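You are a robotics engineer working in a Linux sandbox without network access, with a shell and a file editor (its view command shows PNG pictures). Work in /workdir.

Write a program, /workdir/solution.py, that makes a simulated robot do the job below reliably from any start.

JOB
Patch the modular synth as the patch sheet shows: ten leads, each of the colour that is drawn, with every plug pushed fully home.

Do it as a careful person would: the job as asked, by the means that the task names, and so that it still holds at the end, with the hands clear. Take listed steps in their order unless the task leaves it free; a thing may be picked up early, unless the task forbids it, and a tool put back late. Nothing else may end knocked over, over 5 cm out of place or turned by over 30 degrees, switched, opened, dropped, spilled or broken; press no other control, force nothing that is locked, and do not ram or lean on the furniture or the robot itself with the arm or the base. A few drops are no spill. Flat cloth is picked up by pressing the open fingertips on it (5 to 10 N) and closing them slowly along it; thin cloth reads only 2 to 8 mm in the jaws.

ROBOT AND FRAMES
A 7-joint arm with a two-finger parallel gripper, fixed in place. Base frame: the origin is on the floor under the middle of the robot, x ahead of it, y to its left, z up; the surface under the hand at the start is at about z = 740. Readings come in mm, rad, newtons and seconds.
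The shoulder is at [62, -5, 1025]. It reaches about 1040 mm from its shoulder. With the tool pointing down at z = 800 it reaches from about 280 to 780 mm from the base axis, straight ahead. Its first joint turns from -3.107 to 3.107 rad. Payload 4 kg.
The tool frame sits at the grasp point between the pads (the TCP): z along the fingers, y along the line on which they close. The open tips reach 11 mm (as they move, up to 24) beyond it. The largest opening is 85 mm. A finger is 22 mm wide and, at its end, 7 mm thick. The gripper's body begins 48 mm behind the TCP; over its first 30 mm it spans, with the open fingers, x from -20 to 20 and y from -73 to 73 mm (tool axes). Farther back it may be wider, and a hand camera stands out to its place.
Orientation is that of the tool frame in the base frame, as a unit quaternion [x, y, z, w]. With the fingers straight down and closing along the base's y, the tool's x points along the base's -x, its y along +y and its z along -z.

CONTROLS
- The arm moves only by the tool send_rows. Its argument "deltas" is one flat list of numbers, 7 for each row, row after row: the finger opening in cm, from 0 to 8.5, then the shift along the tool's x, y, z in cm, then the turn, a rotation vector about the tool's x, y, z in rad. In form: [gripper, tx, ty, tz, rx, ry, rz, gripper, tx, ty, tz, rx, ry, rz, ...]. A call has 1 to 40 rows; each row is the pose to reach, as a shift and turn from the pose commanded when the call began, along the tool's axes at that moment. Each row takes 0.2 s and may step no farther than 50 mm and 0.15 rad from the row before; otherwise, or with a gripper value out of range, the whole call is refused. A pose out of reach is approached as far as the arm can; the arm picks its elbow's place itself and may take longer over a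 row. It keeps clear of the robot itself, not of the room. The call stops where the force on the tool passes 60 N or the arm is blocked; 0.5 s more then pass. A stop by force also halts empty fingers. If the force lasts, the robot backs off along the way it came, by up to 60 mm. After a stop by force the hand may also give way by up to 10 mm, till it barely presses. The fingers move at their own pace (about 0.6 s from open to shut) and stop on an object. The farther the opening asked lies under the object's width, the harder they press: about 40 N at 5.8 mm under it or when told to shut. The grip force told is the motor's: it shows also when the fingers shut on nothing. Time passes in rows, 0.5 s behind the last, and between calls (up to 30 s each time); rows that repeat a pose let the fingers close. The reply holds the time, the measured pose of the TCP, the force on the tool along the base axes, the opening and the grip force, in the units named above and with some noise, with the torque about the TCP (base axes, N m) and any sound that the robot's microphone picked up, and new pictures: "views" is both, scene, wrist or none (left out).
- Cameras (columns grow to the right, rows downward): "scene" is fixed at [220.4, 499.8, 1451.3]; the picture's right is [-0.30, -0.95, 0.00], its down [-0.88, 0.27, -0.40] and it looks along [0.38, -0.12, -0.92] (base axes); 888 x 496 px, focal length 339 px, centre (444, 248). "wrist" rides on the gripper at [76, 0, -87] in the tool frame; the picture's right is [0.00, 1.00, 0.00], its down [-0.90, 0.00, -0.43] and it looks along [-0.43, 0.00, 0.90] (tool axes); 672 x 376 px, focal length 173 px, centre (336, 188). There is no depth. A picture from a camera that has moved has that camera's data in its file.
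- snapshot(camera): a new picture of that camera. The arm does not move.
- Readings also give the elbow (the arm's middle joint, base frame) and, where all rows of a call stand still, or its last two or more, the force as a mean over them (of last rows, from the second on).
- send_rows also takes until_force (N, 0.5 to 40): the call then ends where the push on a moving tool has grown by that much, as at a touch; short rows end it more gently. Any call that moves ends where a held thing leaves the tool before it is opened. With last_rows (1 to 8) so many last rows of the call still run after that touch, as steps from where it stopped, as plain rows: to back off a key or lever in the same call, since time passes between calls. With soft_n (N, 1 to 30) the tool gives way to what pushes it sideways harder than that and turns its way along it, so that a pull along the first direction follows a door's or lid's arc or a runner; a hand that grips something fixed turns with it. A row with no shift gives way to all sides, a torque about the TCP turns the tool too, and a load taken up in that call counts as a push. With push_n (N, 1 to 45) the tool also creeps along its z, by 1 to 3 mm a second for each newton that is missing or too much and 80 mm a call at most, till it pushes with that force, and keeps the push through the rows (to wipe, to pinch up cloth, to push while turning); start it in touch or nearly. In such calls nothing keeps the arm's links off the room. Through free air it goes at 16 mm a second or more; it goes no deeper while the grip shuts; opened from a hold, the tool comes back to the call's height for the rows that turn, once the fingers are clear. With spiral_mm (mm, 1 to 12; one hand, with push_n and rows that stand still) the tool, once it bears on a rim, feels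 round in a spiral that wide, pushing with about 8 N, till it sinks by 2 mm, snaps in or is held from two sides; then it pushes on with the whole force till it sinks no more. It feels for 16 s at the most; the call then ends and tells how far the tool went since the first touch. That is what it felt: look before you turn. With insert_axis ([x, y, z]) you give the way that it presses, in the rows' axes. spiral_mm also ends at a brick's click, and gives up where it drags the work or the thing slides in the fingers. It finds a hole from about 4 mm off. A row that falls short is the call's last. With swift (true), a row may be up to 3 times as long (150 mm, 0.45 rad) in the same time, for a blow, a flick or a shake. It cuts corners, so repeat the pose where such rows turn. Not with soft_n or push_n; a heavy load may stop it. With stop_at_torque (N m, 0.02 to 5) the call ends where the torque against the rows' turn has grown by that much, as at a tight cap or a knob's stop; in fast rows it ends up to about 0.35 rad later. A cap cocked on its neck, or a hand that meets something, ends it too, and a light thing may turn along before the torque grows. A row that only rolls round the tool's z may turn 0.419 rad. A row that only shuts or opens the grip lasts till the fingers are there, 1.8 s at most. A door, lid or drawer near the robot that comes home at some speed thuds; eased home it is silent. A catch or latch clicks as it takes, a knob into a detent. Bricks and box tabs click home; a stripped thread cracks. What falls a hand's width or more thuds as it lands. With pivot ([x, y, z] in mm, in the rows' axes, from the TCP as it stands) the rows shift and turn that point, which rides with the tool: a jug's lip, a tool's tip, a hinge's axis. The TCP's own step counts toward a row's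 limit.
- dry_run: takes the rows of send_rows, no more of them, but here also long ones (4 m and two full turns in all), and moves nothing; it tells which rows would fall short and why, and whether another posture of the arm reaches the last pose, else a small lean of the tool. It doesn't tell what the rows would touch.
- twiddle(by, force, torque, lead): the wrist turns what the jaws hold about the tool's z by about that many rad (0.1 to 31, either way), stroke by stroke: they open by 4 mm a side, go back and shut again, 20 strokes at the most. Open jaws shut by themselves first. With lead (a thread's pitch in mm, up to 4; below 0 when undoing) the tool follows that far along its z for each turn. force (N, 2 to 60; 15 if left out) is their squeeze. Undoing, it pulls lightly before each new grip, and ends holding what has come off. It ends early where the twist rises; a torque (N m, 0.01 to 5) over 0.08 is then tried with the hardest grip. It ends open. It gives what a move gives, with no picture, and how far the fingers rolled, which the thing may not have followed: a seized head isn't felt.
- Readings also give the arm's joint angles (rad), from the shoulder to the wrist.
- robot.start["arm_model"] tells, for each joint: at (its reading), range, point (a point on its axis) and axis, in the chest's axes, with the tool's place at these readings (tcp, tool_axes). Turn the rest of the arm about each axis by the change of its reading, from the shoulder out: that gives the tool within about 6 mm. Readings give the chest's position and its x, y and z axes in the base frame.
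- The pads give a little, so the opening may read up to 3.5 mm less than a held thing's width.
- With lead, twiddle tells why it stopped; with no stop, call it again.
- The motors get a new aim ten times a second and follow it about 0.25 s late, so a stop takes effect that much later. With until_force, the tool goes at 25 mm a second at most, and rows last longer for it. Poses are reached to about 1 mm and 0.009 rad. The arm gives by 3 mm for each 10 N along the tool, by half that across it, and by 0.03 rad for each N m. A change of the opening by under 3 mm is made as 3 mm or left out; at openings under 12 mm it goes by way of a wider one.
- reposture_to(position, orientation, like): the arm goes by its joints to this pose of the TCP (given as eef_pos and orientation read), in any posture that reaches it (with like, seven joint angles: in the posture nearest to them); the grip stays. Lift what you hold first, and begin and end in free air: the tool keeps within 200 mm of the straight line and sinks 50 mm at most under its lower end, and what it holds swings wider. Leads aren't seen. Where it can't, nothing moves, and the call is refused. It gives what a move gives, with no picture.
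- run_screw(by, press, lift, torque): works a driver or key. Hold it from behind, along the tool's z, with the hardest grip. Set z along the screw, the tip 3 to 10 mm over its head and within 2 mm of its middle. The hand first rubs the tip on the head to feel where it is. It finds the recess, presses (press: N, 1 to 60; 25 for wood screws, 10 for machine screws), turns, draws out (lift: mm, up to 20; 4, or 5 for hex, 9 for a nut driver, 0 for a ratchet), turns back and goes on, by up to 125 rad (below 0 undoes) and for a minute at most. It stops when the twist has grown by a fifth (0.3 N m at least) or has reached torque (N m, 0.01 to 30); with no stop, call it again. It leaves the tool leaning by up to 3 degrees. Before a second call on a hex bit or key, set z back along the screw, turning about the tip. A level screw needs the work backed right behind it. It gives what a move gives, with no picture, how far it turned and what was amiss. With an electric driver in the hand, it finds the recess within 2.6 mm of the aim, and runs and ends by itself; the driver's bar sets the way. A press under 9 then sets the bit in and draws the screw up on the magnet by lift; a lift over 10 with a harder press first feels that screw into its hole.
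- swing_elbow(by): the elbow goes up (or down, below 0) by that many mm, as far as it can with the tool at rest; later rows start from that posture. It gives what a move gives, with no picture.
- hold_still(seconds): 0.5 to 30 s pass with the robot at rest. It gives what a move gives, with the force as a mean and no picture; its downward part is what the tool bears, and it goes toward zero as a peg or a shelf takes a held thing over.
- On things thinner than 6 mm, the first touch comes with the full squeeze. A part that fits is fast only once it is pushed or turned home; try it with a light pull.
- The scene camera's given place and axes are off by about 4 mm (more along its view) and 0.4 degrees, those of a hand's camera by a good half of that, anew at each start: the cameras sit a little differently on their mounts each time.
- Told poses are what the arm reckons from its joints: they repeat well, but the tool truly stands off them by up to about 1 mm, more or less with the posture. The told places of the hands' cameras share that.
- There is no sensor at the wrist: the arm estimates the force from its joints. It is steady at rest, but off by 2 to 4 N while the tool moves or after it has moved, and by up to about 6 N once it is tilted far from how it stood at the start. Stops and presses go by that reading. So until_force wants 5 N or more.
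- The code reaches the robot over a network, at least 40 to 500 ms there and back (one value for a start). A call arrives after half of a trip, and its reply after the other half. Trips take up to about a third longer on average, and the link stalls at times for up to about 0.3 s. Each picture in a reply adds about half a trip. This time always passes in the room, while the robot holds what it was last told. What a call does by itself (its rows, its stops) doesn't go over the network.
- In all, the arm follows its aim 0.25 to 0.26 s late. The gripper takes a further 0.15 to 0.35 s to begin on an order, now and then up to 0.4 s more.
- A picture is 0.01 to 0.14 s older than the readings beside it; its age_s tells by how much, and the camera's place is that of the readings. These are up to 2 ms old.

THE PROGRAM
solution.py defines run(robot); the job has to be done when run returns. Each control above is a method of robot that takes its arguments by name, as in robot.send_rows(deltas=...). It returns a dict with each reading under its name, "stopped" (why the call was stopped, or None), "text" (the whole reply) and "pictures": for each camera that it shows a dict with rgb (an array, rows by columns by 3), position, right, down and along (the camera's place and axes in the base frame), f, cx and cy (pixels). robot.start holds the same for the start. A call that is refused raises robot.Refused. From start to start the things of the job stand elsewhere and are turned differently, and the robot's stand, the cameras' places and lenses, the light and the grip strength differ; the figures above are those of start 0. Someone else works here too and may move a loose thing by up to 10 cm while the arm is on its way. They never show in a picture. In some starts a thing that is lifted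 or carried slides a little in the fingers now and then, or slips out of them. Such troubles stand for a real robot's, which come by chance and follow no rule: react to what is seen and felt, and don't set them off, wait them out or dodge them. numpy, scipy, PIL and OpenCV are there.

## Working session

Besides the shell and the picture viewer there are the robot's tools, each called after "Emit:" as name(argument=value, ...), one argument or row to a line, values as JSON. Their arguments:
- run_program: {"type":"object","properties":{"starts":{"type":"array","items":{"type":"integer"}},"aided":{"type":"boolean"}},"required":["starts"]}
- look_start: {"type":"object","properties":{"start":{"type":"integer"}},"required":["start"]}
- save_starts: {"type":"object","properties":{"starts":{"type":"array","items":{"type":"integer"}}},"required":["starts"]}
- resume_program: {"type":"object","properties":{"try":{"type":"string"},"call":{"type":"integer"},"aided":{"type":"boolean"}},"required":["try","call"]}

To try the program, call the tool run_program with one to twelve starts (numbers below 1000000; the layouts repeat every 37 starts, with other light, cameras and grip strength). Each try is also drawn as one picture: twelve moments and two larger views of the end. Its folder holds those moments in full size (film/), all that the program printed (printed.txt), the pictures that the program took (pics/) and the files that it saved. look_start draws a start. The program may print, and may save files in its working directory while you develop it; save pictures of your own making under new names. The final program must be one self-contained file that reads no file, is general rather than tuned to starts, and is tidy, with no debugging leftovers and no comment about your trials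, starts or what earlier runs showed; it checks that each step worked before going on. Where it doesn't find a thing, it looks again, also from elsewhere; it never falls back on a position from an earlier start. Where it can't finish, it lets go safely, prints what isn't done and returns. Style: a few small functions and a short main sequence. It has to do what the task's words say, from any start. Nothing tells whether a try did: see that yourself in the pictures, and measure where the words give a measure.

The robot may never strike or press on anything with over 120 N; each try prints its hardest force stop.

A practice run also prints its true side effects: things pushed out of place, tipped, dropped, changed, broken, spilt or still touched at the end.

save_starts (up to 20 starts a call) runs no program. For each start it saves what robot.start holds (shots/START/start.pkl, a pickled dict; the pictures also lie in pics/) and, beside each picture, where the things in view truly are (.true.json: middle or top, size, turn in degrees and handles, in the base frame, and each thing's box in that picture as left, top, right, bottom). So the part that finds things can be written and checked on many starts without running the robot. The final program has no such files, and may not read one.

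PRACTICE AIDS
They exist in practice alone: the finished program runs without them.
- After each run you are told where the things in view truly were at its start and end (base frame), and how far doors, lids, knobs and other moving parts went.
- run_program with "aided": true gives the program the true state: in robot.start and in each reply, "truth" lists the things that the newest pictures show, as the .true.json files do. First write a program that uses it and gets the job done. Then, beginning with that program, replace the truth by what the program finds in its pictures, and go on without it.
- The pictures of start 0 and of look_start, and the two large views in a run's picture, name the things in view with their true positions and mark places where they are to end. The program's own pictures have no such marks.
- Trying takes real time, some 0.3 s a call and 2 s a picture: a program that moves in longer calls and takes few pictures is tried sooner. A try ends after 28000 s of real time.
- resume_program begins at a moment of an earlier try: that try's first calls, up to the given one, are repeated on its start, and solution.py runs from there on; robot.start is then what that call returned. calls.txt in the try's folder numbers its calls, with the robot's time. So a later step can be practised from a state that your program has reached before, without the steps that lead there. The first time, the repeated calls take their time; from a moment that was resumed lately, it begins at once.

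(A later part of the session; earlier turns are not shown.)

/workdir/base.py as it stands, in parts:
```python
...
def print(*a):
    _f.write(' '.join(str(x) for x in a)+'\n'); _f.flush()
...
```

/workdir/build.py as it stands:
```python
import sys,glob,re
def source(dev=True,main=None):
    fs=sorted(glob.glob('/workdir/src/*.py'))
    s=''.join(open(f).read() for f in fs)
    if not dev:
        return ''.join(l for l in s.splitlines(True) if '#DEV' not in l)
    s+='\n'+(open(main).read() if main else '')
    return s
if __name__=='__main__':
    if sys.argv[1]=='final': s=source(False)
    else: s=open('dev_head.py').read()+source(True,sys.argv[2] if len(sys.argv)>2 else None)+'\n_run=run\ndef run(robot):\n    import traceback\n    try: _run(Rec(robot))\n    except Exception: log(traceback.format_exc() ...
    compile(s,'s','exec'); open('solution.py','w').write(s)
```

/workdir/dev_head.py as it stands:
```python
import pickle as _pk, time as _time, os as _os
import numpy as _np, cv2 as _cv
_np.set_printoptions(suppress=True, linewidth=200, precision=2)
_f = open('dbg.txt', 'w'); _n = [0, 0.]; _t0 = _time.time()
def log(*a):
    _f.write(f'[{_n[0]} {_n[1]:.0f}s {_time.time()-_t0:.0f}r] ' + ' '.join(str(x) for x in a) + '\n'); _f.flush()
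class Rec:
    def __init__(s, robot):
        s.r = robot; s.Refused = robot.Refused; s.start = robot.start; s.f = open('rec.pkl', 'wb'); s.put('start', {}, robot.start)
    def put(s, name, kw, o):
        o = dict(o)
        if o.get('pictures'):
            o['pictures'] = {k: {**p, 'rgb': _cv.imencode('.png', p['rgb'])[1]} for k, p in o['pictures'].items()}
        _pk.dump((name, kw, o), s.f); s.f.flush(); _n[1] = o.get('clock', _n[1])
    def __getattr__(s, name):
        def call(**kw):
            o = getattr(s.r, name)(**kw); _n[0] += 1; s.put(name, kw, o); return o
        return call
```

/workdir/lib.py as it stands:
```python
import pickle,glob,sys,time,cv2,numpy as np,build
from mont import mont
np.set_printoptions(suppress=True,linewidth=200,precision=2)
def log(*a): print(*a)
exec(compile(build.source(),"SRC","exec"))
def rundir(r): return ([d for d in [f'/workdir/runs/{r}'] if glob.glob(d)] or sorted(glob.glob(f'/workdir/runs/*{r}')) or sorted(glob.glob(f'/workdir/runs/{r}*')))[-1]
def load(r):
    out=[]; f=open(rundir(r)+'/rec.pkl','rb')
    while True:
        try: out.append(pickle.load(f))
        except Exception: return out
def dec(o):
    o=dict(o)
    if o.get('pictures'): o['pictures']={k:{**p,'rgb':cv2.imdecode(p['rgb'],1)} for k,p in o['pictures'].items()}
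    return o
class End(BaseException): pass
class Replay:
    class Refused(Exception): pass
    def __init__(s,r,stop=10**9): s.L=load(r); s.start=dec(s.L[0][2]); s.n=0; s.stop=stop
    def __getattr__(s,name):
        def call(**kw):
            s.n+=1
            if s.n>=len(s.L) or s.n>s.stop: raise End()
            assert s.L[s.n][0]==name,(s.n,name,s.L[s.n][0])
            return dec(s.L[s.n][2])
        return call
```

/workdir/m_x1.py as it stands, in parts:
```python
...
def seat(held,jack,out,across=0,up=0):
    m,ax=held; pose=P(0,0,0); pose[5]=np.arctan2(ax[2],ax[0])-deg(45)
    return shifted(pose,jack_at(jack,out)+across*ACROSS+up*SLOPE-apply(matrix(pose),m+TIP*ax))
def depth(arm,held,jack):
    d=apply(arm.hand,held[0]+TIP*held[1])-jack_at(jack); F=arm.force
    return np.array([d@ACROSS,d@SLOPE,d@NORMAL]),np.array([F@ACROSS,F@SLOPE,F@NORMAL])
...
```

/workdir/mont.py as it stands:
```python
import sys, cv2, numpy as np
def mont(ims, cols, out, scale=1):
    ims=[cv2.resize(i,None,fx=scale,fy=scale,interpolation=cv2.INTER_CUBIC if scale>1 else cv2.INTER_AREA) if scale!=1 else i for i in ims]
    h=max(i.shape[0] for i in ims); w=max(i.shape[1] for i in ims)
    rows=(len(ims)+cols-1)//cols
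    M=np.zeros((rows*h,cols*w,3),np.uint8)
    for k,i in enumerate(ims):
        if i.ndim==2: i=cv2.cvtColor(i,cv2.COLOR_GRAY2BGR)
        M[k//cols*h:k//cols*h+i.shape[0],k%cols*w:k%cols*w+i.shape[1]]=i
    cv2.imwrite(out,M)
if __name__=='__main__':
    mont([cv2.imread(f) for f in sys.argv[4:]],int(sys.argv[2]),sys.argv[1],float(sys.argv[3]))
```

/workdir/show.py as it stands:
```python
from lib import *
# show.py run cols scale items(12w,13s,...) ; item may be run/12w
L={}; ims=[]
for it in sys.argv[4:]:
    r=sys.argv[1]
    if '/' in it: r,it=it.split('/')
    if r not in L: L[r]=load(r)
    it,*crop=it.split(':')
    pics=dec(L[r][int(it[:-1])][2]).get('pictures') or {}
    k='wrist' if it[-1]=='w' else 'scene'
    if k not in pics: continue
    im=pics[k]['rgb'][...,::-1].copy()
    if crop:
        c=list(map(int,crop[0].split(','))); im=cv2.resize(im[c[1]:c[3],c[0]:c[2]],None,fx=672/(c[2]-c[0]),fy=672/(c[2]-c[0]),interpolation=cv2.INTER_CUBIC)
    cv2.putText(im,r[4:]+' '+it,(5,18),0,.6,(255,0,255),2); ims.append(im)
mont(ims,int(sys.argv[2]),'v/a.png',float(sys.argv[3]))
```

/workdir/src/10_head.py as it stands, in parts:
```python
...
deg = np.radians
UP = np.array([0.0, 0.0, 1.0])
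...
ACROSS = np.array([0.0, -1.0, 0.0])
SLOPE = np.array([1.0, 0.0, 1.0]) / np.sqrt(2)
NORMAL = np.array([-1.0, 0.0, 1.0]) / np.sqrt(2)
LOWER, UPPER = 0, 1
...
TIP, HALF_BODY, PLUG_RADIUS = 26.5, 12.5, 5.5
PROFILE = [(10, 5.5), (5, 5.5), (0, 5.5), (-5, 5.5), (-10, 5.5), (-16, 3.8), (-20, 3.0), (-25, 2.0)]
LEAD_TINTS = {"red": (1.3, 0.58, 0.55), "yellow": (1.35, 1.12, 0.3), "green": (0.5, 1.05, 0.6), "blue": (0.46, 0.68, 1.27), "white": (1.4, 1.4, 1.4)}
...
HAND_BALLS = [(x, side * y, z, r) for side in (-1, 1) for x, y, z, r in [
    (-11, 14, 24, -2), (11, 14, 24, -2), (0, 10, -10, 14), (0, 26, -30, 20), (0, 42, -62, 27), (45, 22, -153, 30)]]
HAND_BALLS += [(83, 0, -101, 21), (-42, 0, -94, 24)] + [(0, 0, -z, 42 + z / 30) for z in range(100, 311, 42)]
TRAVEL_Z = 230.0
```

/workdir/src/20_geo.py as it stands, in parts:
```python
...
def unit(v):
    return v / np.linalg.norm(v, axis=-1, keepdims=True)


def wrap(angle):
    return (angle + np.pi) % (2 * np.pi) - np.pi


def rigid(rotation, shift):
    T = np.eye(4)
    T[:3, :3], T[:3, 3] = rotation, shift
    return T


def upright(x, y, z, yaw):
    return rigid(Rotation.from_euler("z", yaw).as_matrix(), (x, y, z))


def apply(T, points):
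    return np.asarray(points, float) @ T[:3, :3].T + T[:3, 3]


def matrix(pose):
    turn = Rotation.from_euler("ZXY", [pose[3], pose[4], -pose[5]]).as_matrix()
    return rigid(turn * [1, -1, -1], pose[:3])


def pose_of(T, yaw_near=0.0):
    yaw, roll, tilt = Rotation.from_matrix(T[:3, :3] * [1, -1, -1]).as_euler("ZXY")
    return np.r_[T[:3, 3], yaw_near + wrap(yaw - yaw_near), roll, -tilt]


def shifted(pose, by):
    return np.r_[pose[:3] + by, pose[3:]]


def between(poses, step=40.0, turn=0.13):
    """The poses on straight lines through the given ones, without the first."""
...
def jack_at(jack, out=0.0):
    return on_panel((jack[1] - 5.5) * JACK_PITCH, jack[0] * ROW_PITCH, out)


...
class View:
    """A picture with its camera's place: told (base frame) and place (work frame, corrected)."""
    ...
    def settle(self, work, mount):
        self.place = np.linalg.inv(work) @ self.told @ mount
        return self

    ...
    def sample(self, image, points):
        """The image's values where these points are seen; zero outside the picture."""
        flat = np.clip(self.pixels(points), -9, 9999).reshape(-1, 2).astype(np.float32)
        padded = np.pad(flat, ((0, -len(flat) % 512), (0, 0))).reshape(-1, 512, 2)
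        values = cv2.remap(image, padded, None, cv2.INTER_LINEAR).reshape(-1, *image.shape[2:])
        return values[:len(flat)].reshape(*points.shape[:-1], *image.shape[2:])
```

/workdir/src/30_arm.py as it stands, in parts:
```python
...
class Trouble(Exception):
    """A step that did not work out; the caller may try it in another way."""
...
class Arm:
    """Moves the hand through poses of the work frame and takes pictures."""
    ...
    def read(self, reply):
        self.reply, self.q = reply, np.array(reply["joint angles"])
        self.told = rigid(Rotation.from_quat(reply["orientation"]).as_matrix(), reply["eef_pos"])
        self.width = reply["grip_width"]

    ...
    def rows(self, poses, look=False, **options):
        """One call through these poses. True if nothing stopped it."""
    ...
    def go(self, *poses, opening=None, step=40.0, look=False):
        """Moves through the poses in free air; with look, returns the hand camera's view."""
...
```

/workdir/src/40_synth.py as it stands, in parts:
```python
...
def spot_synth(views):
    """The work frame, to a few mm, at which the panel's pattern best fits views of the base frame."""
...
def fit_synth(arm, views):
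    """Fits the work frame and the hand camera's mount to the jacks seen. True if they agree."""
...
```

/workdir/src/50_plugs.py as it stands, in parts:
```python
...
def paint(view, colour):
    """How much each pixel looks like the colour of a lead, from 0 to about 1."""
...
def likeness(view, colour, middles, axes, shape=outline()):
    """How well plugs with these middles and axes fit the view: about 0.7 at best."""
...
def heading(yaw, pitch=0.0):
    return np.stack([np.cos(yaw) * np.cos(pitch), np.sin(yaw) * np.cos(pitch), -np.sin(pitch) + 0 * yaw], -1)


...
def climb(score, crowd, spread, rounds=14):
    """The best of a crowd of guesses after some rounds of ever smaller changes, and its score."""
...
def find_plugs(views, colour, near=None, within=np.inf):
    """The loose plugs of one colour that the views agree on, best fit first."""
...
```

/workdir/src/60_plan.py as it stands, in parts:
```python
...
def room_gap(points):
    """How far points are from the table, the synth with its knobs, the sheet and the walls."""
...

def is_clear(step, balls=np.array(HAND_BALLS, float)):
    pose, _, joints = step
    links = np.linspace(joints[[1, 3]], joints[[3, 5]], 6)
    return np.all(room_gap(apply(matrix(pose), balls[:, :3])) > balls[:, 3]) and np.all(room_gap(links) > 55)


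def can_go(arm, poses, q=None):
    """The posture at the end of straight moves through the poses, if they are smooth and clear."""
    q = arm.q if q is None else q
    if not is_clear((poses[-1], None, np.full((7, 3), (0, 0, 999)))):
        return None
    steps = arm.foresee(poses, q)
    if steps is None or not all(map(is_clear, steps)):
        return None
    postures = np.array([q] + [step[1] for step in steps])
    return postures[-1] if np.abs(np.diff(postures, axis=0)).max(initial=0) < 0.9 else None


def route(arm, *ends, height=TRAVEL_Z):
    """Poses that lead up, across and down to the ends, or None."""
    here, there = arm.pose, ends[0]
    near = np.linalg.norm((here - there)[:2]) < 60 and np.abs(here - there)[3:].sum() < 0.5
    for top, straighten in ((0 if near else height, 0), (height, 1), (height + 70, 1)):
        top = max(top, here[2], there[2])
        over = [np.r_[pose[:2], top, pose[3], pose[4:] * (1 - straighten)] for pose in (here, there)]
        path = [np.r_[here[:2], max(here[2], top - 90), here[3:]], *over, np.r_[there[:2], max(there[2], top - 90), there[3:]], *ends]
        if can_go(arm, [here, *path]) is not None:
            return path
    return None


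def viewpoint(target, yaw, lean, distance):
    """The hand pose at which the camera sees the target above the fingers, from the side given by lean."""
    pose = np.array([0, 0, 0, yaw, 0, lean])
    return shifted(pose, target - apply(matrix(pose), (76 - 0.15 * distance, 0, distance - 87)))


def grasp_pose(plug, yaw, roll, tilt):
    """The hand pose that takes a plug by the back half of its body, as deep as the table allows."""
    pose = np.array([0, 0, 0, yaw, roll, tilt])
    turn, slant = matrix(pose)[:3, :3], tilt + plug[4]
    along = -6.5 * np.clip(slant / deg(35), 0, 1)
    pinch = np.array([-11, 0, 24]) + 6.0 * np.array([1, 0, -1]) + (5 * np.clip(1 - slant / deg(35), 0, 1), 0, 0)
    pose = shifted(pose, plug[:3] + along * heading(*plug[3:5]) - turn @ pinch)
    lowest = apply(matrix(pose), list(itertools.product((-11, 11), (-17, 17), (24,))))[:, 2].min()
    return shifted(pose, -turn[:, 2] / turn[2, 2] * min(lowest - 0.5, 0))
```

```bash
cd /workdir && python3 - <<'E'
from lib import *
L=load('010_start0')
print([(i,list(l[2]['pictures'])) for i,l in enumerate(L) if l[2].get('pictures')])
print(L[51][2].keys(), L[51][2].get('heard'))
E
python3 show.py 010_start0 3 0.66 17w:200,100,470,251 24w:200,100,470,251 27w 28w 38w:200,100,470,251 55w:200,100,470,251 57w:200,100,470,251 59w 60w
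```

```text
[(0, ['scene', 'wrist']), (2, ['wrist']), (3, ['wrist']), (4, ['wrist']), (5, ['wrist']), (6, ['wrist']), (7, ['wrist']), (8, ['wrist']), (9, ['wrist']), (10, ['wrist']), (11, ['wrist']), (12, ['wrist']), (15, ['wrist']), (16, ['wrist']), (17, ['wrist']), (24, ['wrist']), (26, ['wrist']), (27, ['wrist']), (28, ['wrist']), (29, ['scene']), (30, ['wrist']), (31, ['wrist']), (32, ['wrist']), (33, ['wrist']), (36, ['wrist']), (37, ['wrist']), (38, ['wrist']), (47, ['wrist']), (50, ['wrist']), (55, ['wrist']), (57, ['wrist']), (58, ['wrist']), (59, ['wrist']), (60, ['wrist']), (61, ['scene'])]
dict_keys(['stopped', 'text', 'clock', 'eef_pos', 'orientation', 'ft_force', 'mean force', 'torque', 'grip_width', 'gripper_force', 'joint angles', 'elbow', "joints allow a turn about the tool's z of", 'chest position', 'chest axes', 'heard', 'pictures']) snap
```

View /workdir/v/a.png

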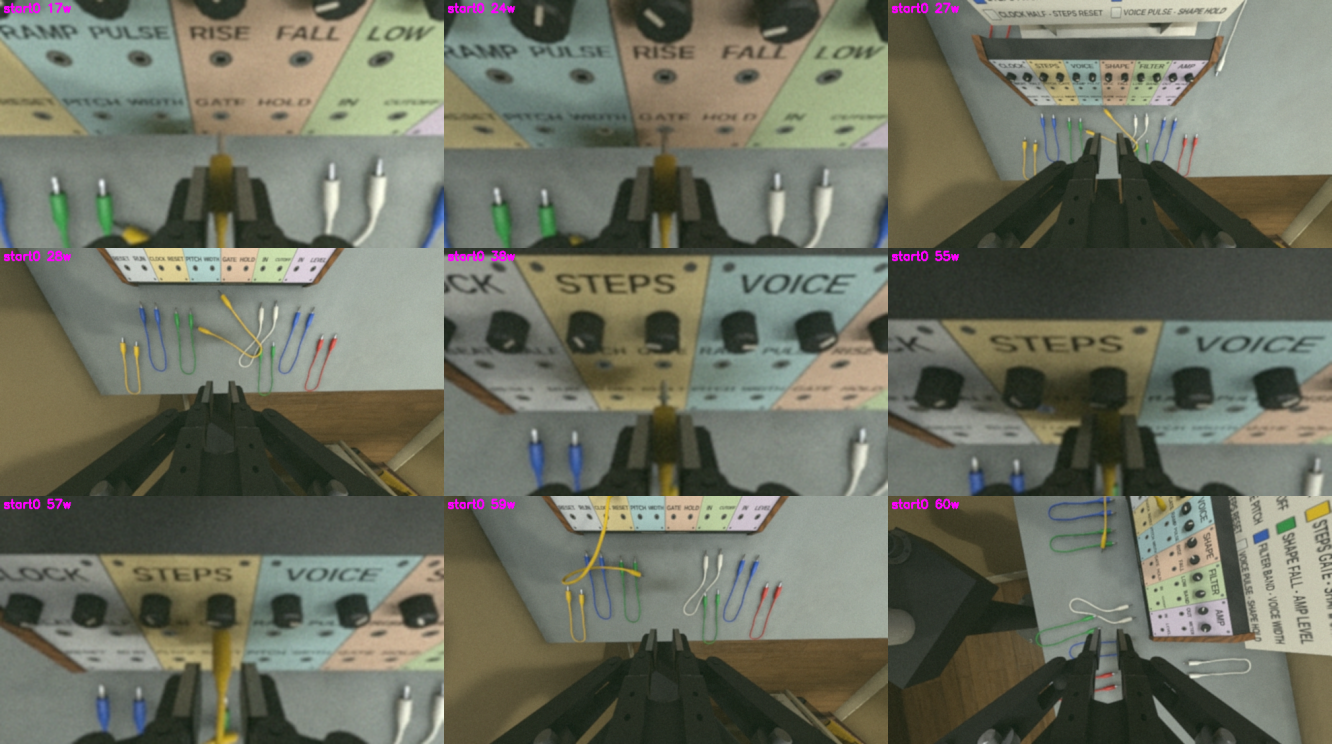

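```bash
cd /workdir && cat > t9.py <<'E'
from lib import *
exec(open('m_x1.py').read())
def insert(arm,held,jack):
    pickle.dump((arm.work,arm.mount,arm.grey,held,{k:v for k,v in arm.robot.start.items() if k!='pictures'}),open('st.pkl','wb')); raise SystemExit
run(Replay('010_start0'))
E
python3 t9.py >/dev/null; cp m_x1.py m_x2.py; cat >> m_x2.py <<'E'
def run(robot):
    work,mount,grey,held,start=_pk.load(open('/workdir/st.pkl','rb'))
    now=robot.start; robot.start=start; arm=Arm(robot); arm.read(now); arm.aim=arm.told; arm.work,arm.mount,arm.grey=work,mount,grey; arm.opening=0
    ax=[float(v) for v in held[1]]
    for jack,a,u in (((0,6),0,0),((0,6),1.5,-3),((0,6),-1,2),((0,6),0,-1.5)):
        arm.go(seat(held,jack,8,a,u)); arm.go(seat(held,jack,2,a,u))
        arm.rows([arm.pose]*5,push_n=8,spiral_mm=5,insert_axis=ax,look=True); arm.aim=arm.told
        log(a,u,*depth(arm,held,jack),[l for l in arm.reply['text'].split('\n') if not l.startswith(('chest','joint','elbow','orien','eef','ft','mean'))])
        d,F=depth(arm,held,jack)
        arm.go(shifted(arm.pose,(8-d[2])*NORMAL),step=5,look=True); log('out',*depth(arm,held,jack),arm.width)
    jack=(0,6)
    arm.go(seat(held,jack,2,0,0))
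    arm.rows([arm.pose]*5,push_n=22,spiral_mm=5,insert_axis=ax,look=True); arm.aim=arm.told
    log(*depth(arm,held,jack),[l for l in arm.reply['text'].split('\n') if not l.startswith(('chest','joint','elbow','orien','eef','ft','mean'))])
    d,F=depth(arm,held,jack)
    for o in range(1,14,2):
        arm.rows([seat(held,jack,d[2]+o,d[0],d[1])]*3); log(o,*depth(arm,held,jack),arm.reply.get('heard'))
E
python3 build.py dev m_x2.py
```

```text
(no output)
```

Emit:
resume_program(
  try="010_start0",
  call=17,
)

```text
start 0: the program ran to its end; ended at 151 s after 25 calls; force stops 0; side effects: patch yellow b is still touched; picture: runs/011_start0/film.png
truly, at the start (base frame, mm): yellow patch lead middle [345.0, 366.0, 743.0]; yellow patch plug middle [397.0, 445.0, 745.0], turned 136.0 degrees; yellow patch plug middle [421.0, 421.0, 745.0], turned 136.0 degrees; blue patch lead middle [519.0, 236.0, 743.0]; blue patch plug middle [579.0, 309.0, 745.0], turned 130.0 degrees; blue patch plug middle [600.0, 283.0, 745.0], turned 130.0 degrees; yellow patch lead middle [144.0, 522.0, 743.0]; yellow patch plug middle [217.0, 581.0, 745.0], turned 118.0 degrees; yellow patch plug middle [233.0, 551.0, 745.0], turned 118.0 degrees; red patch lead middle [468.0, 787.0, 743.0]; red patch plug middle [377.0, 775.0, 745.0], turned 108.0 degrees; red patch plug middle [384.0, 742.0, 745.0], turned 109.0 degrees; green patch lead middle [421.0, 221.0, 743.0]; green patch plug middle [465.0, 304.0, 745.0], turned 142.0 degrees; green patch plug middle [491.0, 283.0, 745.0], turned 142.0 degrees; green patch lead middle [315.0, 443.0, 743.0]
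truly, at the end (base frame, mm): yellow patch lead middle [463.0, 394.0, 768.0]; yellow patch plug middle [394.0, 459.0, 745.0], turned -153.0 degrees; yellow patch plug middle [505.0, 481.0, 816.0], turned 134.0 degrees; blue patch lead middle [519.0, 236.0, 743.0]; blue patch plug middle [579.0, 309.0, 745.0], turned 130.0 degrees; blue patch plug middle [600.0, 283.0, 745.0], turned 130.0 degrees; yellow patch lead middle [144.0, 522.0, 743.0]; yellow patch plug middle [217.0, 581.0, 745.0], turned 118.0 degrees; yellow patch plug middle [233.0, 551.0, 745.0], turned 118.0 degrees; red patch lead middle [468.0, 787.0, 743.0]; red patch plug middle [377.0, 775.0, 745.0], turned 108.0 degrees; red patch plug middle [384.0, 742.0, 745.0], turned 109.0 degrees; green patch lead middle [421.0, 221.0, 743.0]; green patch plug middle [465.0, 304.0, 745.0], turned 142.0 degrees; green patch plug middle [491.0, 283.0, 745.0], turned 142.0 degrees; green patch lead middle [315.0, 444.0, 743.0]
```

```bash
cd /workdir && cut -c1-600 runs/011*/dbg.txt
```

```text
[3 64s 67r] 0 0 [ 4.21  4.77 -4.37] [1.26 0.17 7.47] ['clock: 64.2', 'torque: [-0.11, 0.41, 0.0]', 'grip_width: 10.8', 'gripper_force: 39.8', 'the tool went since the first touch: [6.6, 1.0, 0.0]']
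[4 66s 72r] out [6.49 3.82 3.67] [ 2.16  1.73 -1.02] 10.8
[7 80s 102r] 1.5 -3 [  4.24 -10.04  -9.84] [ 0.78 -0.1   7.61] ['clock: 79.5', 'torque: [0.18, 0.11, -0.01]', 'grip_width: 10.8', 'gripper_force: 40.0', 'the tool went since the first touch: [1.2, -0.8, -7.6]', 'stopped in row 5: it sank and bears again, or is held from two sides; the commanded pose is now the measured one']
[8 81s 105r] out [  3.57 -10.08   7.74] [ 1.66  0.68 -1.96] 10.8
[11 101s 142r] -1 2 [  2.31  -1.16 -12.99] [1.4  0.81 7.09] ['clock: 100.6', 'torque: [0.16, 0.08, -0.08]', 'grip_width: 10.8', 'gripper_force: 39.7', 'the tool went since the first touch: [1.7, -3.5, -4.6]']
[12 102s 146r] out [-0.61 -5.35  5.01] [ 0.68  0.9  -1.32] 10.8
[15 122s 181r] 0 -1.5 [ -8.39  -3.08 -13.03] [1.96 0.37 7.39] ['clock: 122.2', 'torque: [0.08, 0.43, 0.1]', 'grip_width: 10.8', 'gripper_force: 39.9', 'the tool went since the first touch: [-1.7, 5.7, 2.1]']
[16 124s 184r] out [-6.62 -0.93  5.1 ] [ 0.61  1.16 -1.16] 10.8
[18 143s 217r] [ -5.17   3.96 -14.04] [1.69 0.37 6.94] ['clock: 142.7', 'torque: [0.17, 0.38, -0.08]', 'grip_width: 10.8', 'gripper_force: 39.8', 'the tool went since the first touch: [-3.6, 5.9, 0.7]']
[19 144s 219r] 1 [ -5.2    4.31 -14.03] [ 0.91 -2.41  4.45] None
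[20 145s 220r] 3 [ -4.53   6.21 -14.05] [ 1.56 -0.14  0.52] None
[21 146s 222r] 5 [ -4.86   6.27 -12.27] [1.82 0.06 0.41] None
[22 148s 224r] 7 [ -4.33   5.78 -10.08] [ 0.82  0.32 -0.02] None
[23 149s 226r] 9 [-4.6   6.35 -8.11] [ 1.39 -0.38 -1.29] None
[24 150s 228r] 11 [-4.71  6.19 -6.26] [ 1.62 -0.22 -1.02] None
[25 151s 230r] 13 [-5.32  5.7  -4.63] [ 1.96  0.16 -0.47] None
```

```bash
cd /workdir && python3 - <<'E'
s=open('src/60_plan.py').read()
a=s.index('def viewpoint'); b=s.index('def grasp_pose')
s=s[:a]+s[b:]
s+='''

def hover(grasp):
    """The pose from which a grasp is looked at and entered."""
    return shifted(grasp, 12 * UP - 55 * matrix(grasp)[:3, 2])


def orbit(pose, plug, angle):
    """The pose swung round the level line through a plug."""
    turn = Rotation.from_rotvec(angle * heading(pose[3])).as_matrix()
    return pose_of(rigid(turn, plug[:3] - turn @ plug[:3]) @ matrix(pose), pose[3])


def among_loops(pose, filled, balls=np.array(HAND_BALLS, float)):
    """How deep the hand would reach into the leads that stand out from the filled jacks."""
    if not filled:
        return 0.0
    cords = np.array([jack_at(jack, out) - 0.003 * out ** 2 * UP for jack in filled for out in (30, 70, 110, 150)])
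    gaps = np.linalg.norm(apply(matrix(pose), balls[:, :3])[:, None] - cords, axis=2) - balls[:, 3:]
    return np.maximum(10 - gaps.min(0), 0).sum()


def plan_grasp(arm, plug, filled):
    """(yaw, roll, slant) of the best grasp within reach, and the way to its hover pose."""
    options = []
    for slant, skew, roll, lap in itertools.product((48, 42, 36, 25, 12, 0, -12), (0, 12, -12, 24, -24), (0, 12, -12), (-1, 0, 1)):
        yaw = wrap(plug[3]) + deg(skew + 360 * lap)
        if abs(yaw) < deg(215):
            grasp = grasp_pose(plug, yaw, deg(roll), deg(slant) - plug[4])
            cost = (48 - slant) / 12 + 4 * (slant < 36) + (skew / 15) ** 2 + abs(roll) / 8 + among_loops(grasp, filled) / 40
            options.append((cost, deg(skew + 360 * lap), deg(roll), deg(slant), grasp))
    for _, *choice, grasp in sorted(options, key=lambda option: option[0]):
        path = route(arm, hover(grasp), shifted(grasp, 12 * UP), grasp)
        if path:
            return choice, path[:-2]
    raise Trouble("no way to take the plug")


def seat(held, jack, out, aside=(0.0, 0.0)):
    """The hand pose that holds the plug straight over a jack, its tip this far out."""
    middle, axis = held
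    pose = np.array([0, 0, 0, 0, 0, np.arctan2(axis[2], axis[0]) - np.pi / 4])
    return shifted(pose, jack_at(jack, out) + aside[0] * ACROSS + aside[1] * SLOPE - apply(matrix(pose), middle + TIP * axis))


def lay_pose(held, spot, roll=0.0):
    """The hand pose that lays the held plug flat on the table at the spot (x, y, z, yaw, pitch)."""
    middle, axis = held
    pose = np.array([0, 0, 0, spot[3], roll, np.arctan2(axis[2], axis[0])])
    pose = shifted(pose, spot[:3] - apply(matrix(pose), middle))
    return shifted(pose, max(0.5 - apply(matrix(pose), FINGERTIPS)[:, 2].min(), 0) * UP)


def plan_regrasp(arm, held, view, filled, mate):
    """A free spot at which the held plug can be laid down and taken at a slant, and the way there."""
    here, yaw_now = apply(arm.hand, held[0]), arm.pose[3]
    clutter = np.max([paint(view, colour) for colour in LEAD_TINTS], 0)
    options = []
    for x, y, yaw in itertools.product(range(-140, -50, 20), range(-320, 301, 20), deg(np.arange(-90, 91, 15))):
        spot = np.array([x, y, PLUG_RADIUS, yaw, 0])
        far = np.linalg.norm(spot[:2] - here[:2])
        if far < 60 + max(here[0] + 60, 0) + 60 and (mate is None or np.linalg.norm(spot[:3] - jack_at(mate)) < 190):
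            footprint = apply(upright(x, y, 2, yaw), np.mgrid[-20:21:4, -16:17:4, 0:1].reshape(3, -1).T)
            cost = far / 80 + abs(yaw - yaw_now) + 12 * view.sample(clutter, footprint).mean()
            options.append((cost + among_loops(grasp_pose(spot, yaw, 0, deg(45)), filled) / 40, spot))
    for _, spot in sorted(options, key=lambda option: option[0]):
        slanted = grasp_pose(spot, spot[3], 0, deg(45))
        path = route(arm, shifted(lay_pose(held, spot), 10 * UP), lay_pose(held, spot), slanted, shifted(slanted, 40 * UP),
                     height=TRAVEL_Z if here[0] > -30 else 0)
        if path:
            return spot, path[:-3]
    raise Trouble("no place to take the plug anew")
'''
s=s.replace("list(itertools.product((-11, 11), (-17, 17), (24,)))","FINGERTIPS")
s=s.replace('''    if not is_clear((poses[-1], None, np.full((7, 3), (0, 0, 999)))):
        return None
''','')
s=s.replace('''    here, there = arm.pose, ends[0]
''','''    here, there = arm.pose, ends[0]
    if not all(is_within_reach(arm, pose) for pose in ends):
        return None
''')
s=s.replace('''def is_clear(step, balls=np.array(HAND_BALLS, float)):
    pose, _, joints = step
    links = np.linspace(joints[[1, 3]], joints[[3, 5]], 6)
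    return np.all(room_gap(apply(matrix(pose), balls[:, :3])) > balls[:, 3]) and np.all(room_gap(links) > 55)
''','''def hand_is_clear(pose, balls=np.array(HAND_BALLS, float)):
    return np.all(room_gap(apply(matrix(pose), balls[:, :3])) > balls[:, 3])


def is_clear(step):
    pose, _, joints = step
    return hand_is_clear(pose) and np.all(room_gap(np.linspace(joints[[1, 3]], joints[[3, 5]], 6)) > 55)


def is_within_reach(arm, pose):
    """A quick test: the hand is clear, and the wrist neither too near the shoulder nor too far."""
    wrist = apply(arm.work @ matrix(pose), (0, 0, -310))
    return 250 < np.linalg.norm(wrist - arm.joints.points[1]) < 735 and hand_is_clear(pose)
''')
open('src/60_plan.py','w').write(s)
s=open('src/10_head.py').read()
s=s.replace("TRAVEL_Z = 230.0","FINGERTIPS = list(itertools.product((-11, 11), (-17, 17), (24,)))\nTRAVEL_Z = 210.0")
open('src/10_head.py','w').write(s)
s=open('src/50_plugs.py').read()
s=s.replace("(-20, 3.0), (-25, 2.0)","(-20, 3.0)")
open('src/50_plugs.py','w').write(s)
s=open('src/10_head.py').read()
s=s.replace("(-20, 3.0), (-25, 2.0)","(-20, 3.0), (-23, 2.2)")
open('src/10_head.py','w').write(s)
E
cat > src/70_moves.py <<'E'

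# ---------------------------------------------------------------- handling a plug

def pose_deg(x, y, z, yaw=0, tilt=0):
    return np.array([x, y, z, deg(yaw), 0, deg(tilt)])


def look_from(arm, poses, height=0):
    """The views from those of the poses that the arm can get to."""
    paths = (route(arm, pose, height=height) for pose in poses)
    return [arm.go(*path, look=True) for path in paths if path]


def locate_synth(arm):
    """Sets the work frame, the camera's mount and the table's colour."""
    arm.work = spot_synth([View(picture) for picture in arm.robot.start["pictures"].values()])
    arm.go(pose_deg(-130, 0, 300, 75), opening=OPEN)
    views = look_from(arm, [pose_deg(-80, -60, 160, 80, 5), pose_deg(-40, -120, 160, 40, 30), pose_deg(-10, 0, 150, 0, 30),
                            pose_deg(-90, 0, 170, 0, 10), pose_deg(-40, 120, 160, -40, 30), pose_deg(-80, 60, 160, -80, 5)])
    if not fit_synth(arm, views):
        raise Trouble("the jacks were not found")
    table = np.mgrid[-200:-40:5, -200:200:5, 0:1].reshape(3, -1).T
    arm.grey = np.median(views[3].settle(arm.work, arm.mount).sample(views[3].rgb, table), 0)


def measure_held(arm, view, colour, held):
    """The plug's middle and axis in the tool frame, corrected by where the view shows it."""
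    middle, axis = held
    hand, aside = arm.hand, np.array([0, 1, 0])

    def moved(x):
        return middle * (1, 0, 1) + x[..., :1] * axis + x[..., 1:2] * aside, unit(axis + x[..., 2:] * aside)

    def score(x):
        middles, axes = moved(x)
        return likeness(view, colour, apply(hand, middles), axes @ hand[:3, :3].T) - x[:, 2] ** 2

    x, fit = climb(score, np.outer(np.arange(-12, 13), (1, 0, 0)), np.array([1.5, 0.8, 0.03]))
    log("held", x, round(fit, 2), arm.width)  #DEV
    if fit < 0.25:
        raise Trouble("the plug is not seen in the fingers")
    return moved(x)[0], axis


def close_on(arm, colour, plug):
    """Shuts the fingers on a plug and lifts it a little; returns how it is held, and the view."""
    arm.opening = 0
    arm.rows([arm.pose] * 2)
    log("width", arm.width, arm.force)  #DEV
    if not 9.0 < arm.width < 12.2:
        raise Trouble(f"the fingers closed to {arm.width} mm, not on one plug")
    to_tool = np.linalg.inv(arm.hand)
    held = apply(to_tool, plug[:3]), unit(to_tool[:3, :3] @ heading(*plug[3:5]) * (1, 0, 1))
    view = arm.go(shifted(arm.pose, 20 * UP), look=True)
    return measure_held(arm, view, colour, held), view


def lower_to(arm, pose):
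    """Comes down gently; something soft under the fingers may end it early."""
    arm.rows(between([arm.pose, pose], 2.5), until_force=6)
    log("lowered", arm.reply["stopped"], (arm.hand - matrix(pose))[:3, 3], arm.force)  #DEV
    if np.linalg.norm((arm.hand - matrix(pose))[:3, 3]) > 6:
        raise Trouble("something is under the fingers")


def pick(arm, colour, plug, filled):
    """Looks closely at a plug and picks it up."""
    (skew, roll, slant), path = plan_grasp(arm, plug, filled)
    log("grasp", np.degrees([skew, roll, slant]), plug)  #DEV
    views = [arm.go(*path, opening=OPEN, look=True)]
    views += look_from(arm, [orbit(path[-1], plug, angle) for angle in (0.45, -0.45)])
    found = find_plugs(views, colour, plug, 30)
    log("close", len(views), found)  #DEV
    if not found:
        raise Trouble("the plug is not where it was")
    seen = min(found, key=lambda other: np.linalg.norm(other[:3] - plug[:3]))
    yaw = wrap(plug[3]) + wrap(seen[3] - plug[3]) + skew
    grasp = grasp_pose(seen, yaw, roll, min(slant - seen[4], path[-1][5] + 0.05))
    path = [hover(grasp), shifted(grasp, 12 * UP)]
    if can_go(arm, [arm.pose, *path, grasp]) is None:
        raise Trouble("the plug lies otherwise than it seemed")
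    arm.go(*path)
    lower_to(arm, grasp)
    return close_on(arm, colour, seen)


def regrasp(arm, colour, held, view, filled, mate):
    """Lays the plug down where there is room and, with the fingers just loose, leans the hand over."""
    spot, path = plan_regrasp(arm, held, view, filled, mate)
    log("regrasp", spot)  #DEV
    arm.go(*path)
    lower_to(arm, lay_pose(held, spot))
    slanted = grasp_pose(spot, spot[3], 0, deg(45))
    arm.go(opening=15)
    view = arm.go(shifted(arm.pose, 1.5 * UP), shifted(slanted, 1.5 * UP), look=True)
    to_tool = np.linalg.inv(arm.hand)
    middle, _ = measure_held(arm, view, colour, (apply(to_tool, spot[:3]), to_tool[:3, :3] @ heading(spot[3])))
    spot[:3] += heading(spot[3]) * (heading(spot[3]) @ (apply(arm.hand, middle) - spot[:3]))
    lower_to(arm, grasp_pose(spot, spot[3], 0, deg(45)))
    return close_on(arm, colour, spot)


def carry(arm, held, jack, first):
    """Brings the plug to just over its jack; the first one of a lead comes by the front."""
    here, over = arm.pose, seat(held, jack, 50)
    back = shifted(here, -40 * matrix(here)[:3, 2])
    path = [back, np.r_[back[:2], TRAVEL_Z, back[3:]], np.r_[over[:2], TRAVEL_Z, over[3:]], over, seat(held, jack, 8)]
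    if first:
        path[1:3] = [np.r_[-150, back[1], 270, back[3:5], back[5] / 2], np.r_[-130, over[1] - 50, 270, over[3:]], shifted(over, (-50, -40, 30))]
    if can_go(arm, [here, *path]) is None:
        path = route(arm, *path[-2:])
    if path is None:
        raise Trouble("no way to the jack")
    if first:  #DEV
        arm.go(*path[:3]); arm.robot.snapshot(camera="scene"); path = path[3:]  #DEV
    return arm.go(*path, step=30, look=True)


def tip_offset(arm, held, jack):
    """Where the held plug's tip is from the jack: across, up the panel and into it."""
    return np.array([ACROSS, SLOPE, -NORMAL]) @ (apply(arm.hand, held[0] + TIP * held[1]) - jack_at(jack))


def feel_for_jack(arm, held, jack):
    """Pokes straight at the panel, in a widening pattern, till the pin goes in. Returns the aim."""
    pattern = [(1.3 * i, 1.5 * j + 0.75 * (i % 2)) for i in range(-2, 3) for j in range(-6, 7)]
    surface = 0.0
    for aside in sorted(pattern, key=lambda p: np.hypot(p[0] * 2.2, p[1]))[:30]:
        arm.go(shifted(arm.pose, (tip_offset(arm, held, jack)[2] + 3 - surface) * NORMAL), seat(held, jack, 3 - surface, aside))
        arm.rows([seat(held, jack, out - surface, aside) for out in np.arange(1.5, -8.1, -1.2)], until_force=9)
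        depth = tip_offset(arm, held, jack)[2]
        log("poke", np.round(aside, 1), tip_offset(arm, held, jack), arm.force @ NORMAL, arm.reply["stopped"] is not None, arm.width)  #DEV
        if arm.width < 9:
            raise Trouble("the plug slipped")
        if depth > surface + 4:
            return aside
        surface = min(surface, depth)
    raise Trouble("the pin did not find the jack")


def push_home(arm, held, jack, aside):
    """Pushes till the plug snaps in, then lets go and draws the fingers off."""
    for force in (16, 12):
        depth = tip_offset(arm, held, jack)[2]
        arm.rows([seat(held, jack, -d, aside) for d in np.arange(depth + 1.5, 25, 1.2)], until_force=force)
        log("push", tip_offset(arm, held, jack), arm.force @ NORMAL, arm.reply.get("heard"), arm.width)  #DEV
        snapped = "snap" in str(arm.reply.get("heard"))
        if snapped:
            break
    across, up, depth = tip_offset(arm, held, jack)
    arm.go(seat(held, jack, -depth, (across, up)))
    arm.go(opening=17)
    arm.go(shifted(arm.pose, 35 * UP), look=True)
    arm.go(np.r_[arm.pose[:2], TRAVEL_Z, arm.pose[3:]])
    return snapped
E
cat > src/80_job.py <<'E'

# ---------------------------------------------------------------- the job

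PATCH = [("yellow", 2, 0), ("white", 3, 1), ("blue", 4, 2), ("blue", 5, 9), ("yellow", 6, 3),
         ("white", 7, 5), ("red", 8, 4), ("green", 9, 6), ("red", 10, 8), ("green", 11, 7)]
OPEN = 22.0


class Job:
    """What is known of the leads: the jacks filled, and where loose plugs were last seen."""

    def __init__(self, arm):
        self.arm, self.filled, self.loose = arm, {}, {}

    def survey(self):
        poses = [pose_deg(-20, 270, 170), pose_deg(-170, 200, 170), pose_deg(-170, 60, 170), pose_deg(-170, -80, 170),
                 pose_deg(-170, -230, 170), pose_deg(-20, -290, 170)]
        views = look_from(self.arm, poses, TRAVEL_Z if self.filled else 0)
        self.loose = {colour: find_plugs(views, colour) for colour in LEAD_TINTS}
        for c, ps in self.loose.items(): log("survey", c, *[p.round(2) for p in ps])  #DEV

    def first_plug(self, colour, jack, attempt):
        if attempt:
            self.survey()
        plugs = [plug for plug in self.loose[colour] if plug[5] > 0.45]
        if not plugs:
            raise Trouble(f"no {colour} plug is seen")
        return min(plugs, key=lambda plug: np.linalg.norm(plug[:2] - jack_at(jack)[:2]) + 2 * max(plug[0] + 40, 0) - 300 * plug[5]
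                   - (plug[0] > -40) * 1.5 * abs(plug[1]))

    def other_end(self, colour, mate, attempt):
        y = jack_at(mate)[1]
        views = look_from(self.arm, [pose_deg(-175, y + 50, 150, 0, 8), pose_deg(-175, y - 70, 150, 0, 8)], TRAVEL_Z)
        plugs = [plug for plug in find_plugs(views, colour) if np.linalg.norm(plug[:3] - jack_at(mate, 30)) < 270]
        log("ends", *plugs)  #DEV
        plugs = [plug for plug in plugs if all(np.linalg.norm(plug[:2] - spare[:2]) > 15 for spare in self.loose[colour])]
        if not plugs:
            raise Trouble(f"the other end of the {colour} lead is not seen")
        return plugs[0]

    def plug_in(self, colour, jack, mate):
        arm = self.arm
        for attempt in range(4):
            try:
                plug = self.other_end(colour, mate, attempt) if mate else self.first_plug(colour, jack, attempt)
                held, view = pick(arm, colour, plug, self.filled)
                if held[1][2] < np.sin(deg(34)):
                    held, view = regrasp(arm, colour, held, view, self.filled, mate)
                held = measure_held(arm, carry(arm, held, jack, mate is None), colour, held)
                push_home(arm, held, jack, feel_for_jack(arm, held, jack))
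                self.filled[jack] = colour
                if not mate:
                    self.loose[colour] = [other for other in self.loose[colour] if np.linalg.norm(other[:2] - plug[:2]) > 50]
                return
            except Trouble as trouble:
                log("TROUBLE", trouble)  #DEV
                self.recover()
        raise Trouble(f"the {colour} plug could not be put into {jack}")

    def recover(self):
        arm = self.arm
        arm.aim = arm.told
        if arm.opening == 0 and arm.width > 5 and arm.pose[2] > 60:
            arm.go(shifted(arm.pose, 30 * NORMAL))
            arm.go(np.r_[-110, arm.pose[1] - 30, 70, arm.pose[3:]])
        arm.go(opening=OPEN)
        arm.go(np.r_[arm.pose[:2], max(arm.pose[2], 150), arm.pose[3:]])


def run(robot):
    arm = Arm(robot)
    locate_synth(arm)
    job = Job(arm)
    job.survey()
    steps = [step for colour, lower, upper in PATCH for step in ((colour, (LOWER, lower), None), (colour, (UPPER, upper), (LOWER, lower)))]
    steps.append(steps.pop(7))
    for colour, jack, mate in steps:
        log("STEP", colour, jack, arm.q)  #DEV
        job.plug_in(colour, jack, mate)
        robot.snapshot(camera="scene")  #DEV
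E
python3 build.py dev
```

```text
(no output)
```

Emit:
run_program(
  starts=[0,1],
)

```text
start 0: the program ran to its end; ended at 153 s after 74 calls; force stops 0; side effects: none; picture: runs/012_start0/film.png
truly, at the start (base frame, mm): yellow patch lead middle [345.0, 366.0, 743.0]; yellow patch plug middle [397.0, 445.0, 745.0], turned 136.0 degrees; yellow patch plug middle [421.0, 421.0, 745.0], turned 136.0 degrees; blue patch lead middle [519.0, 236.0, 743.0]; blue patch plug middle [579.0, 309.0, 745.0], turned 130.0 degrees; blue patch plug middle [600.0, 283.0, 745.0], turned 130.0 degrees; yellow patch lead middle [144.0, 522.0, 743.0]; yellow patch plug middle [217.0, 581.0, 745.0], turned 118.0 degrees; yellow patch plug middle [233.0, 551.0, 745.0], turned 118.0 degrees; red patch lead middle [468.0, 787.0, 743.0]; red patch plug middle [377.0, 775.0, 745.0], turned 108.0 degrees; red patch plug middle [384.0, 742.0, 745.0], turned 109.0 degrees; green patch lead middle [421.0, 221.0, 743.0]; green patch plug middle [465.0, 304.0, 745.0], turned 142.0 degrees; green patch plug middle [491.0, 283.0, 745.0], turned 142.0 degrees; green patch lead middle [315.0, 443.0, 743.0]
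truly, at the end (base frame, mm): yellow patch lead middle [355.0, 558.0, 847.0]; yellow patch plug middle [428.0, 566.0, 798.0], turned 135.0 degrees; yellow patch plug middle [408.0, 630.0, 827.0], turned 98.0 degrees; blue patch lead middle [519.0, 236.0, 743.0]; blue patch plug middle [579.0, 309.0, 745.0], turned 130.0 degrees; blue patch plug middle [600.0, 283.0, 745.0], turned 130.0 degrees; yellow patch lead middle [144.0, 522.0, 743.0]; yellow patch plug middle [217.0, 581.0, 745.0], turned 118.0 degrees; yellow patch plug middle [233.0, 551.0, 745.0], turned 118.0 degrees; red patch lead middle [468.0, 787.0, 743.0]; red patch plug middle [377.0, 775.0, 745.0], turned 108.0 degrees; red patch plug middle [384.0, 742.0, 745.0], turned 109.0 degrees; green patch lead middle [421.0, 221.0, 743.0]; green patch plug middle [465.0, 304.0, 745.0], turned 142.0 degrees; green patch plug middle [491.0, 283.0, 745.0], turned 142.0 degrees; green patch lead middle [315.0, 443.0, 743.0]
CRASH

start 1: the program ran to its end; ended at 343 s after 172 calls; force stops 0; side effects: none; picture: runs/012_start1/film.png
truly, at the start (base frame, mm): yellow patch lead middle [308.0, 83.0, 744.0]; yellow patch plug middle [394.0, 117.0, 746.0], turned 101.0 degrees; yellow patch plug middle [404.0, 89.0, 745.0], turned 100.0 degrees; blue patch lead middle [356.0, -104.0, 743.0]; blue patch plug middle [447.0, -81.0, 745.0], turned 94.0 degrees; blue patch plug middle [449.0, -114.0, 745.0], turned 94.0 degrees; yellow patch lead middle [453.0, 379.0, 743.0]; yellow patch plug middle [541.0, 414.0, 745.0], turned 101.0 degrees; yellow patch plug middle [548.0, 381.0, 745.0], turned 102.0 degrees; red patch lead middle [711.0, 381.0, 743.0]; red patch plug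 middle [617.0, 380.0, 745.0], turned 101.0 degrees; red patch plug middle [623.0, 347.0, 745.0], turned 101.0 degrees; green patch lead middle [346.0, -20.0, 743.0]; green patch plug middle [440.0, -12.0, 745.0], turned 84.0 degrees; green patch plug middle [437.0, -46.0, 745.0], turned 84.0 degrees; green patch lead middle [369.0, 113.0, 743.0]
truly, at the end (base frame, mm): yellow patch lead middle [322.0, 86.0, 744.0]; yellow patch plug middle [407.0, 121.0, 745.0], turned 103.0 degrees; yellow patch plug middle [417.0, 98.0, 746.0], turned 104.0 degrees; blue patch lead middle [356.0, -90.0, 743.0]; blue patch plug middle [447.0, -80.0, 746.0], turned 84.0 degrees; blue patch plug middle [449.0, -113.0, 746.0], turned 88.0 degrees; yellow patch lead middle [500.0, 228.0, 838.0]; yellow patch plug middle [595.0, 238.0, 827.0], turned 119.0 degrees; yellow patch plug middle [560.0, 181.0, 798.0], turned 83.0 degrees; red patch lead middle [711.0, 381.0, 743.0]; red patch plug middle [617.0, 380.0, 745.0], turned 101.0 degrees; red patch plug middle [623.0, 347.0, 745.0], turned 101.0 degrees; green patch lead middle [347.0, -16.0, 743.0]; green patch plug middle [440.0, -12.0, 746.0], turned 83.0 degrees; green patch plug middle [437.0, -46.0, 746.0], turned 79.0 degrees; green patch lead middle [368.0, 114.0, 743.0]
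CRASH
```

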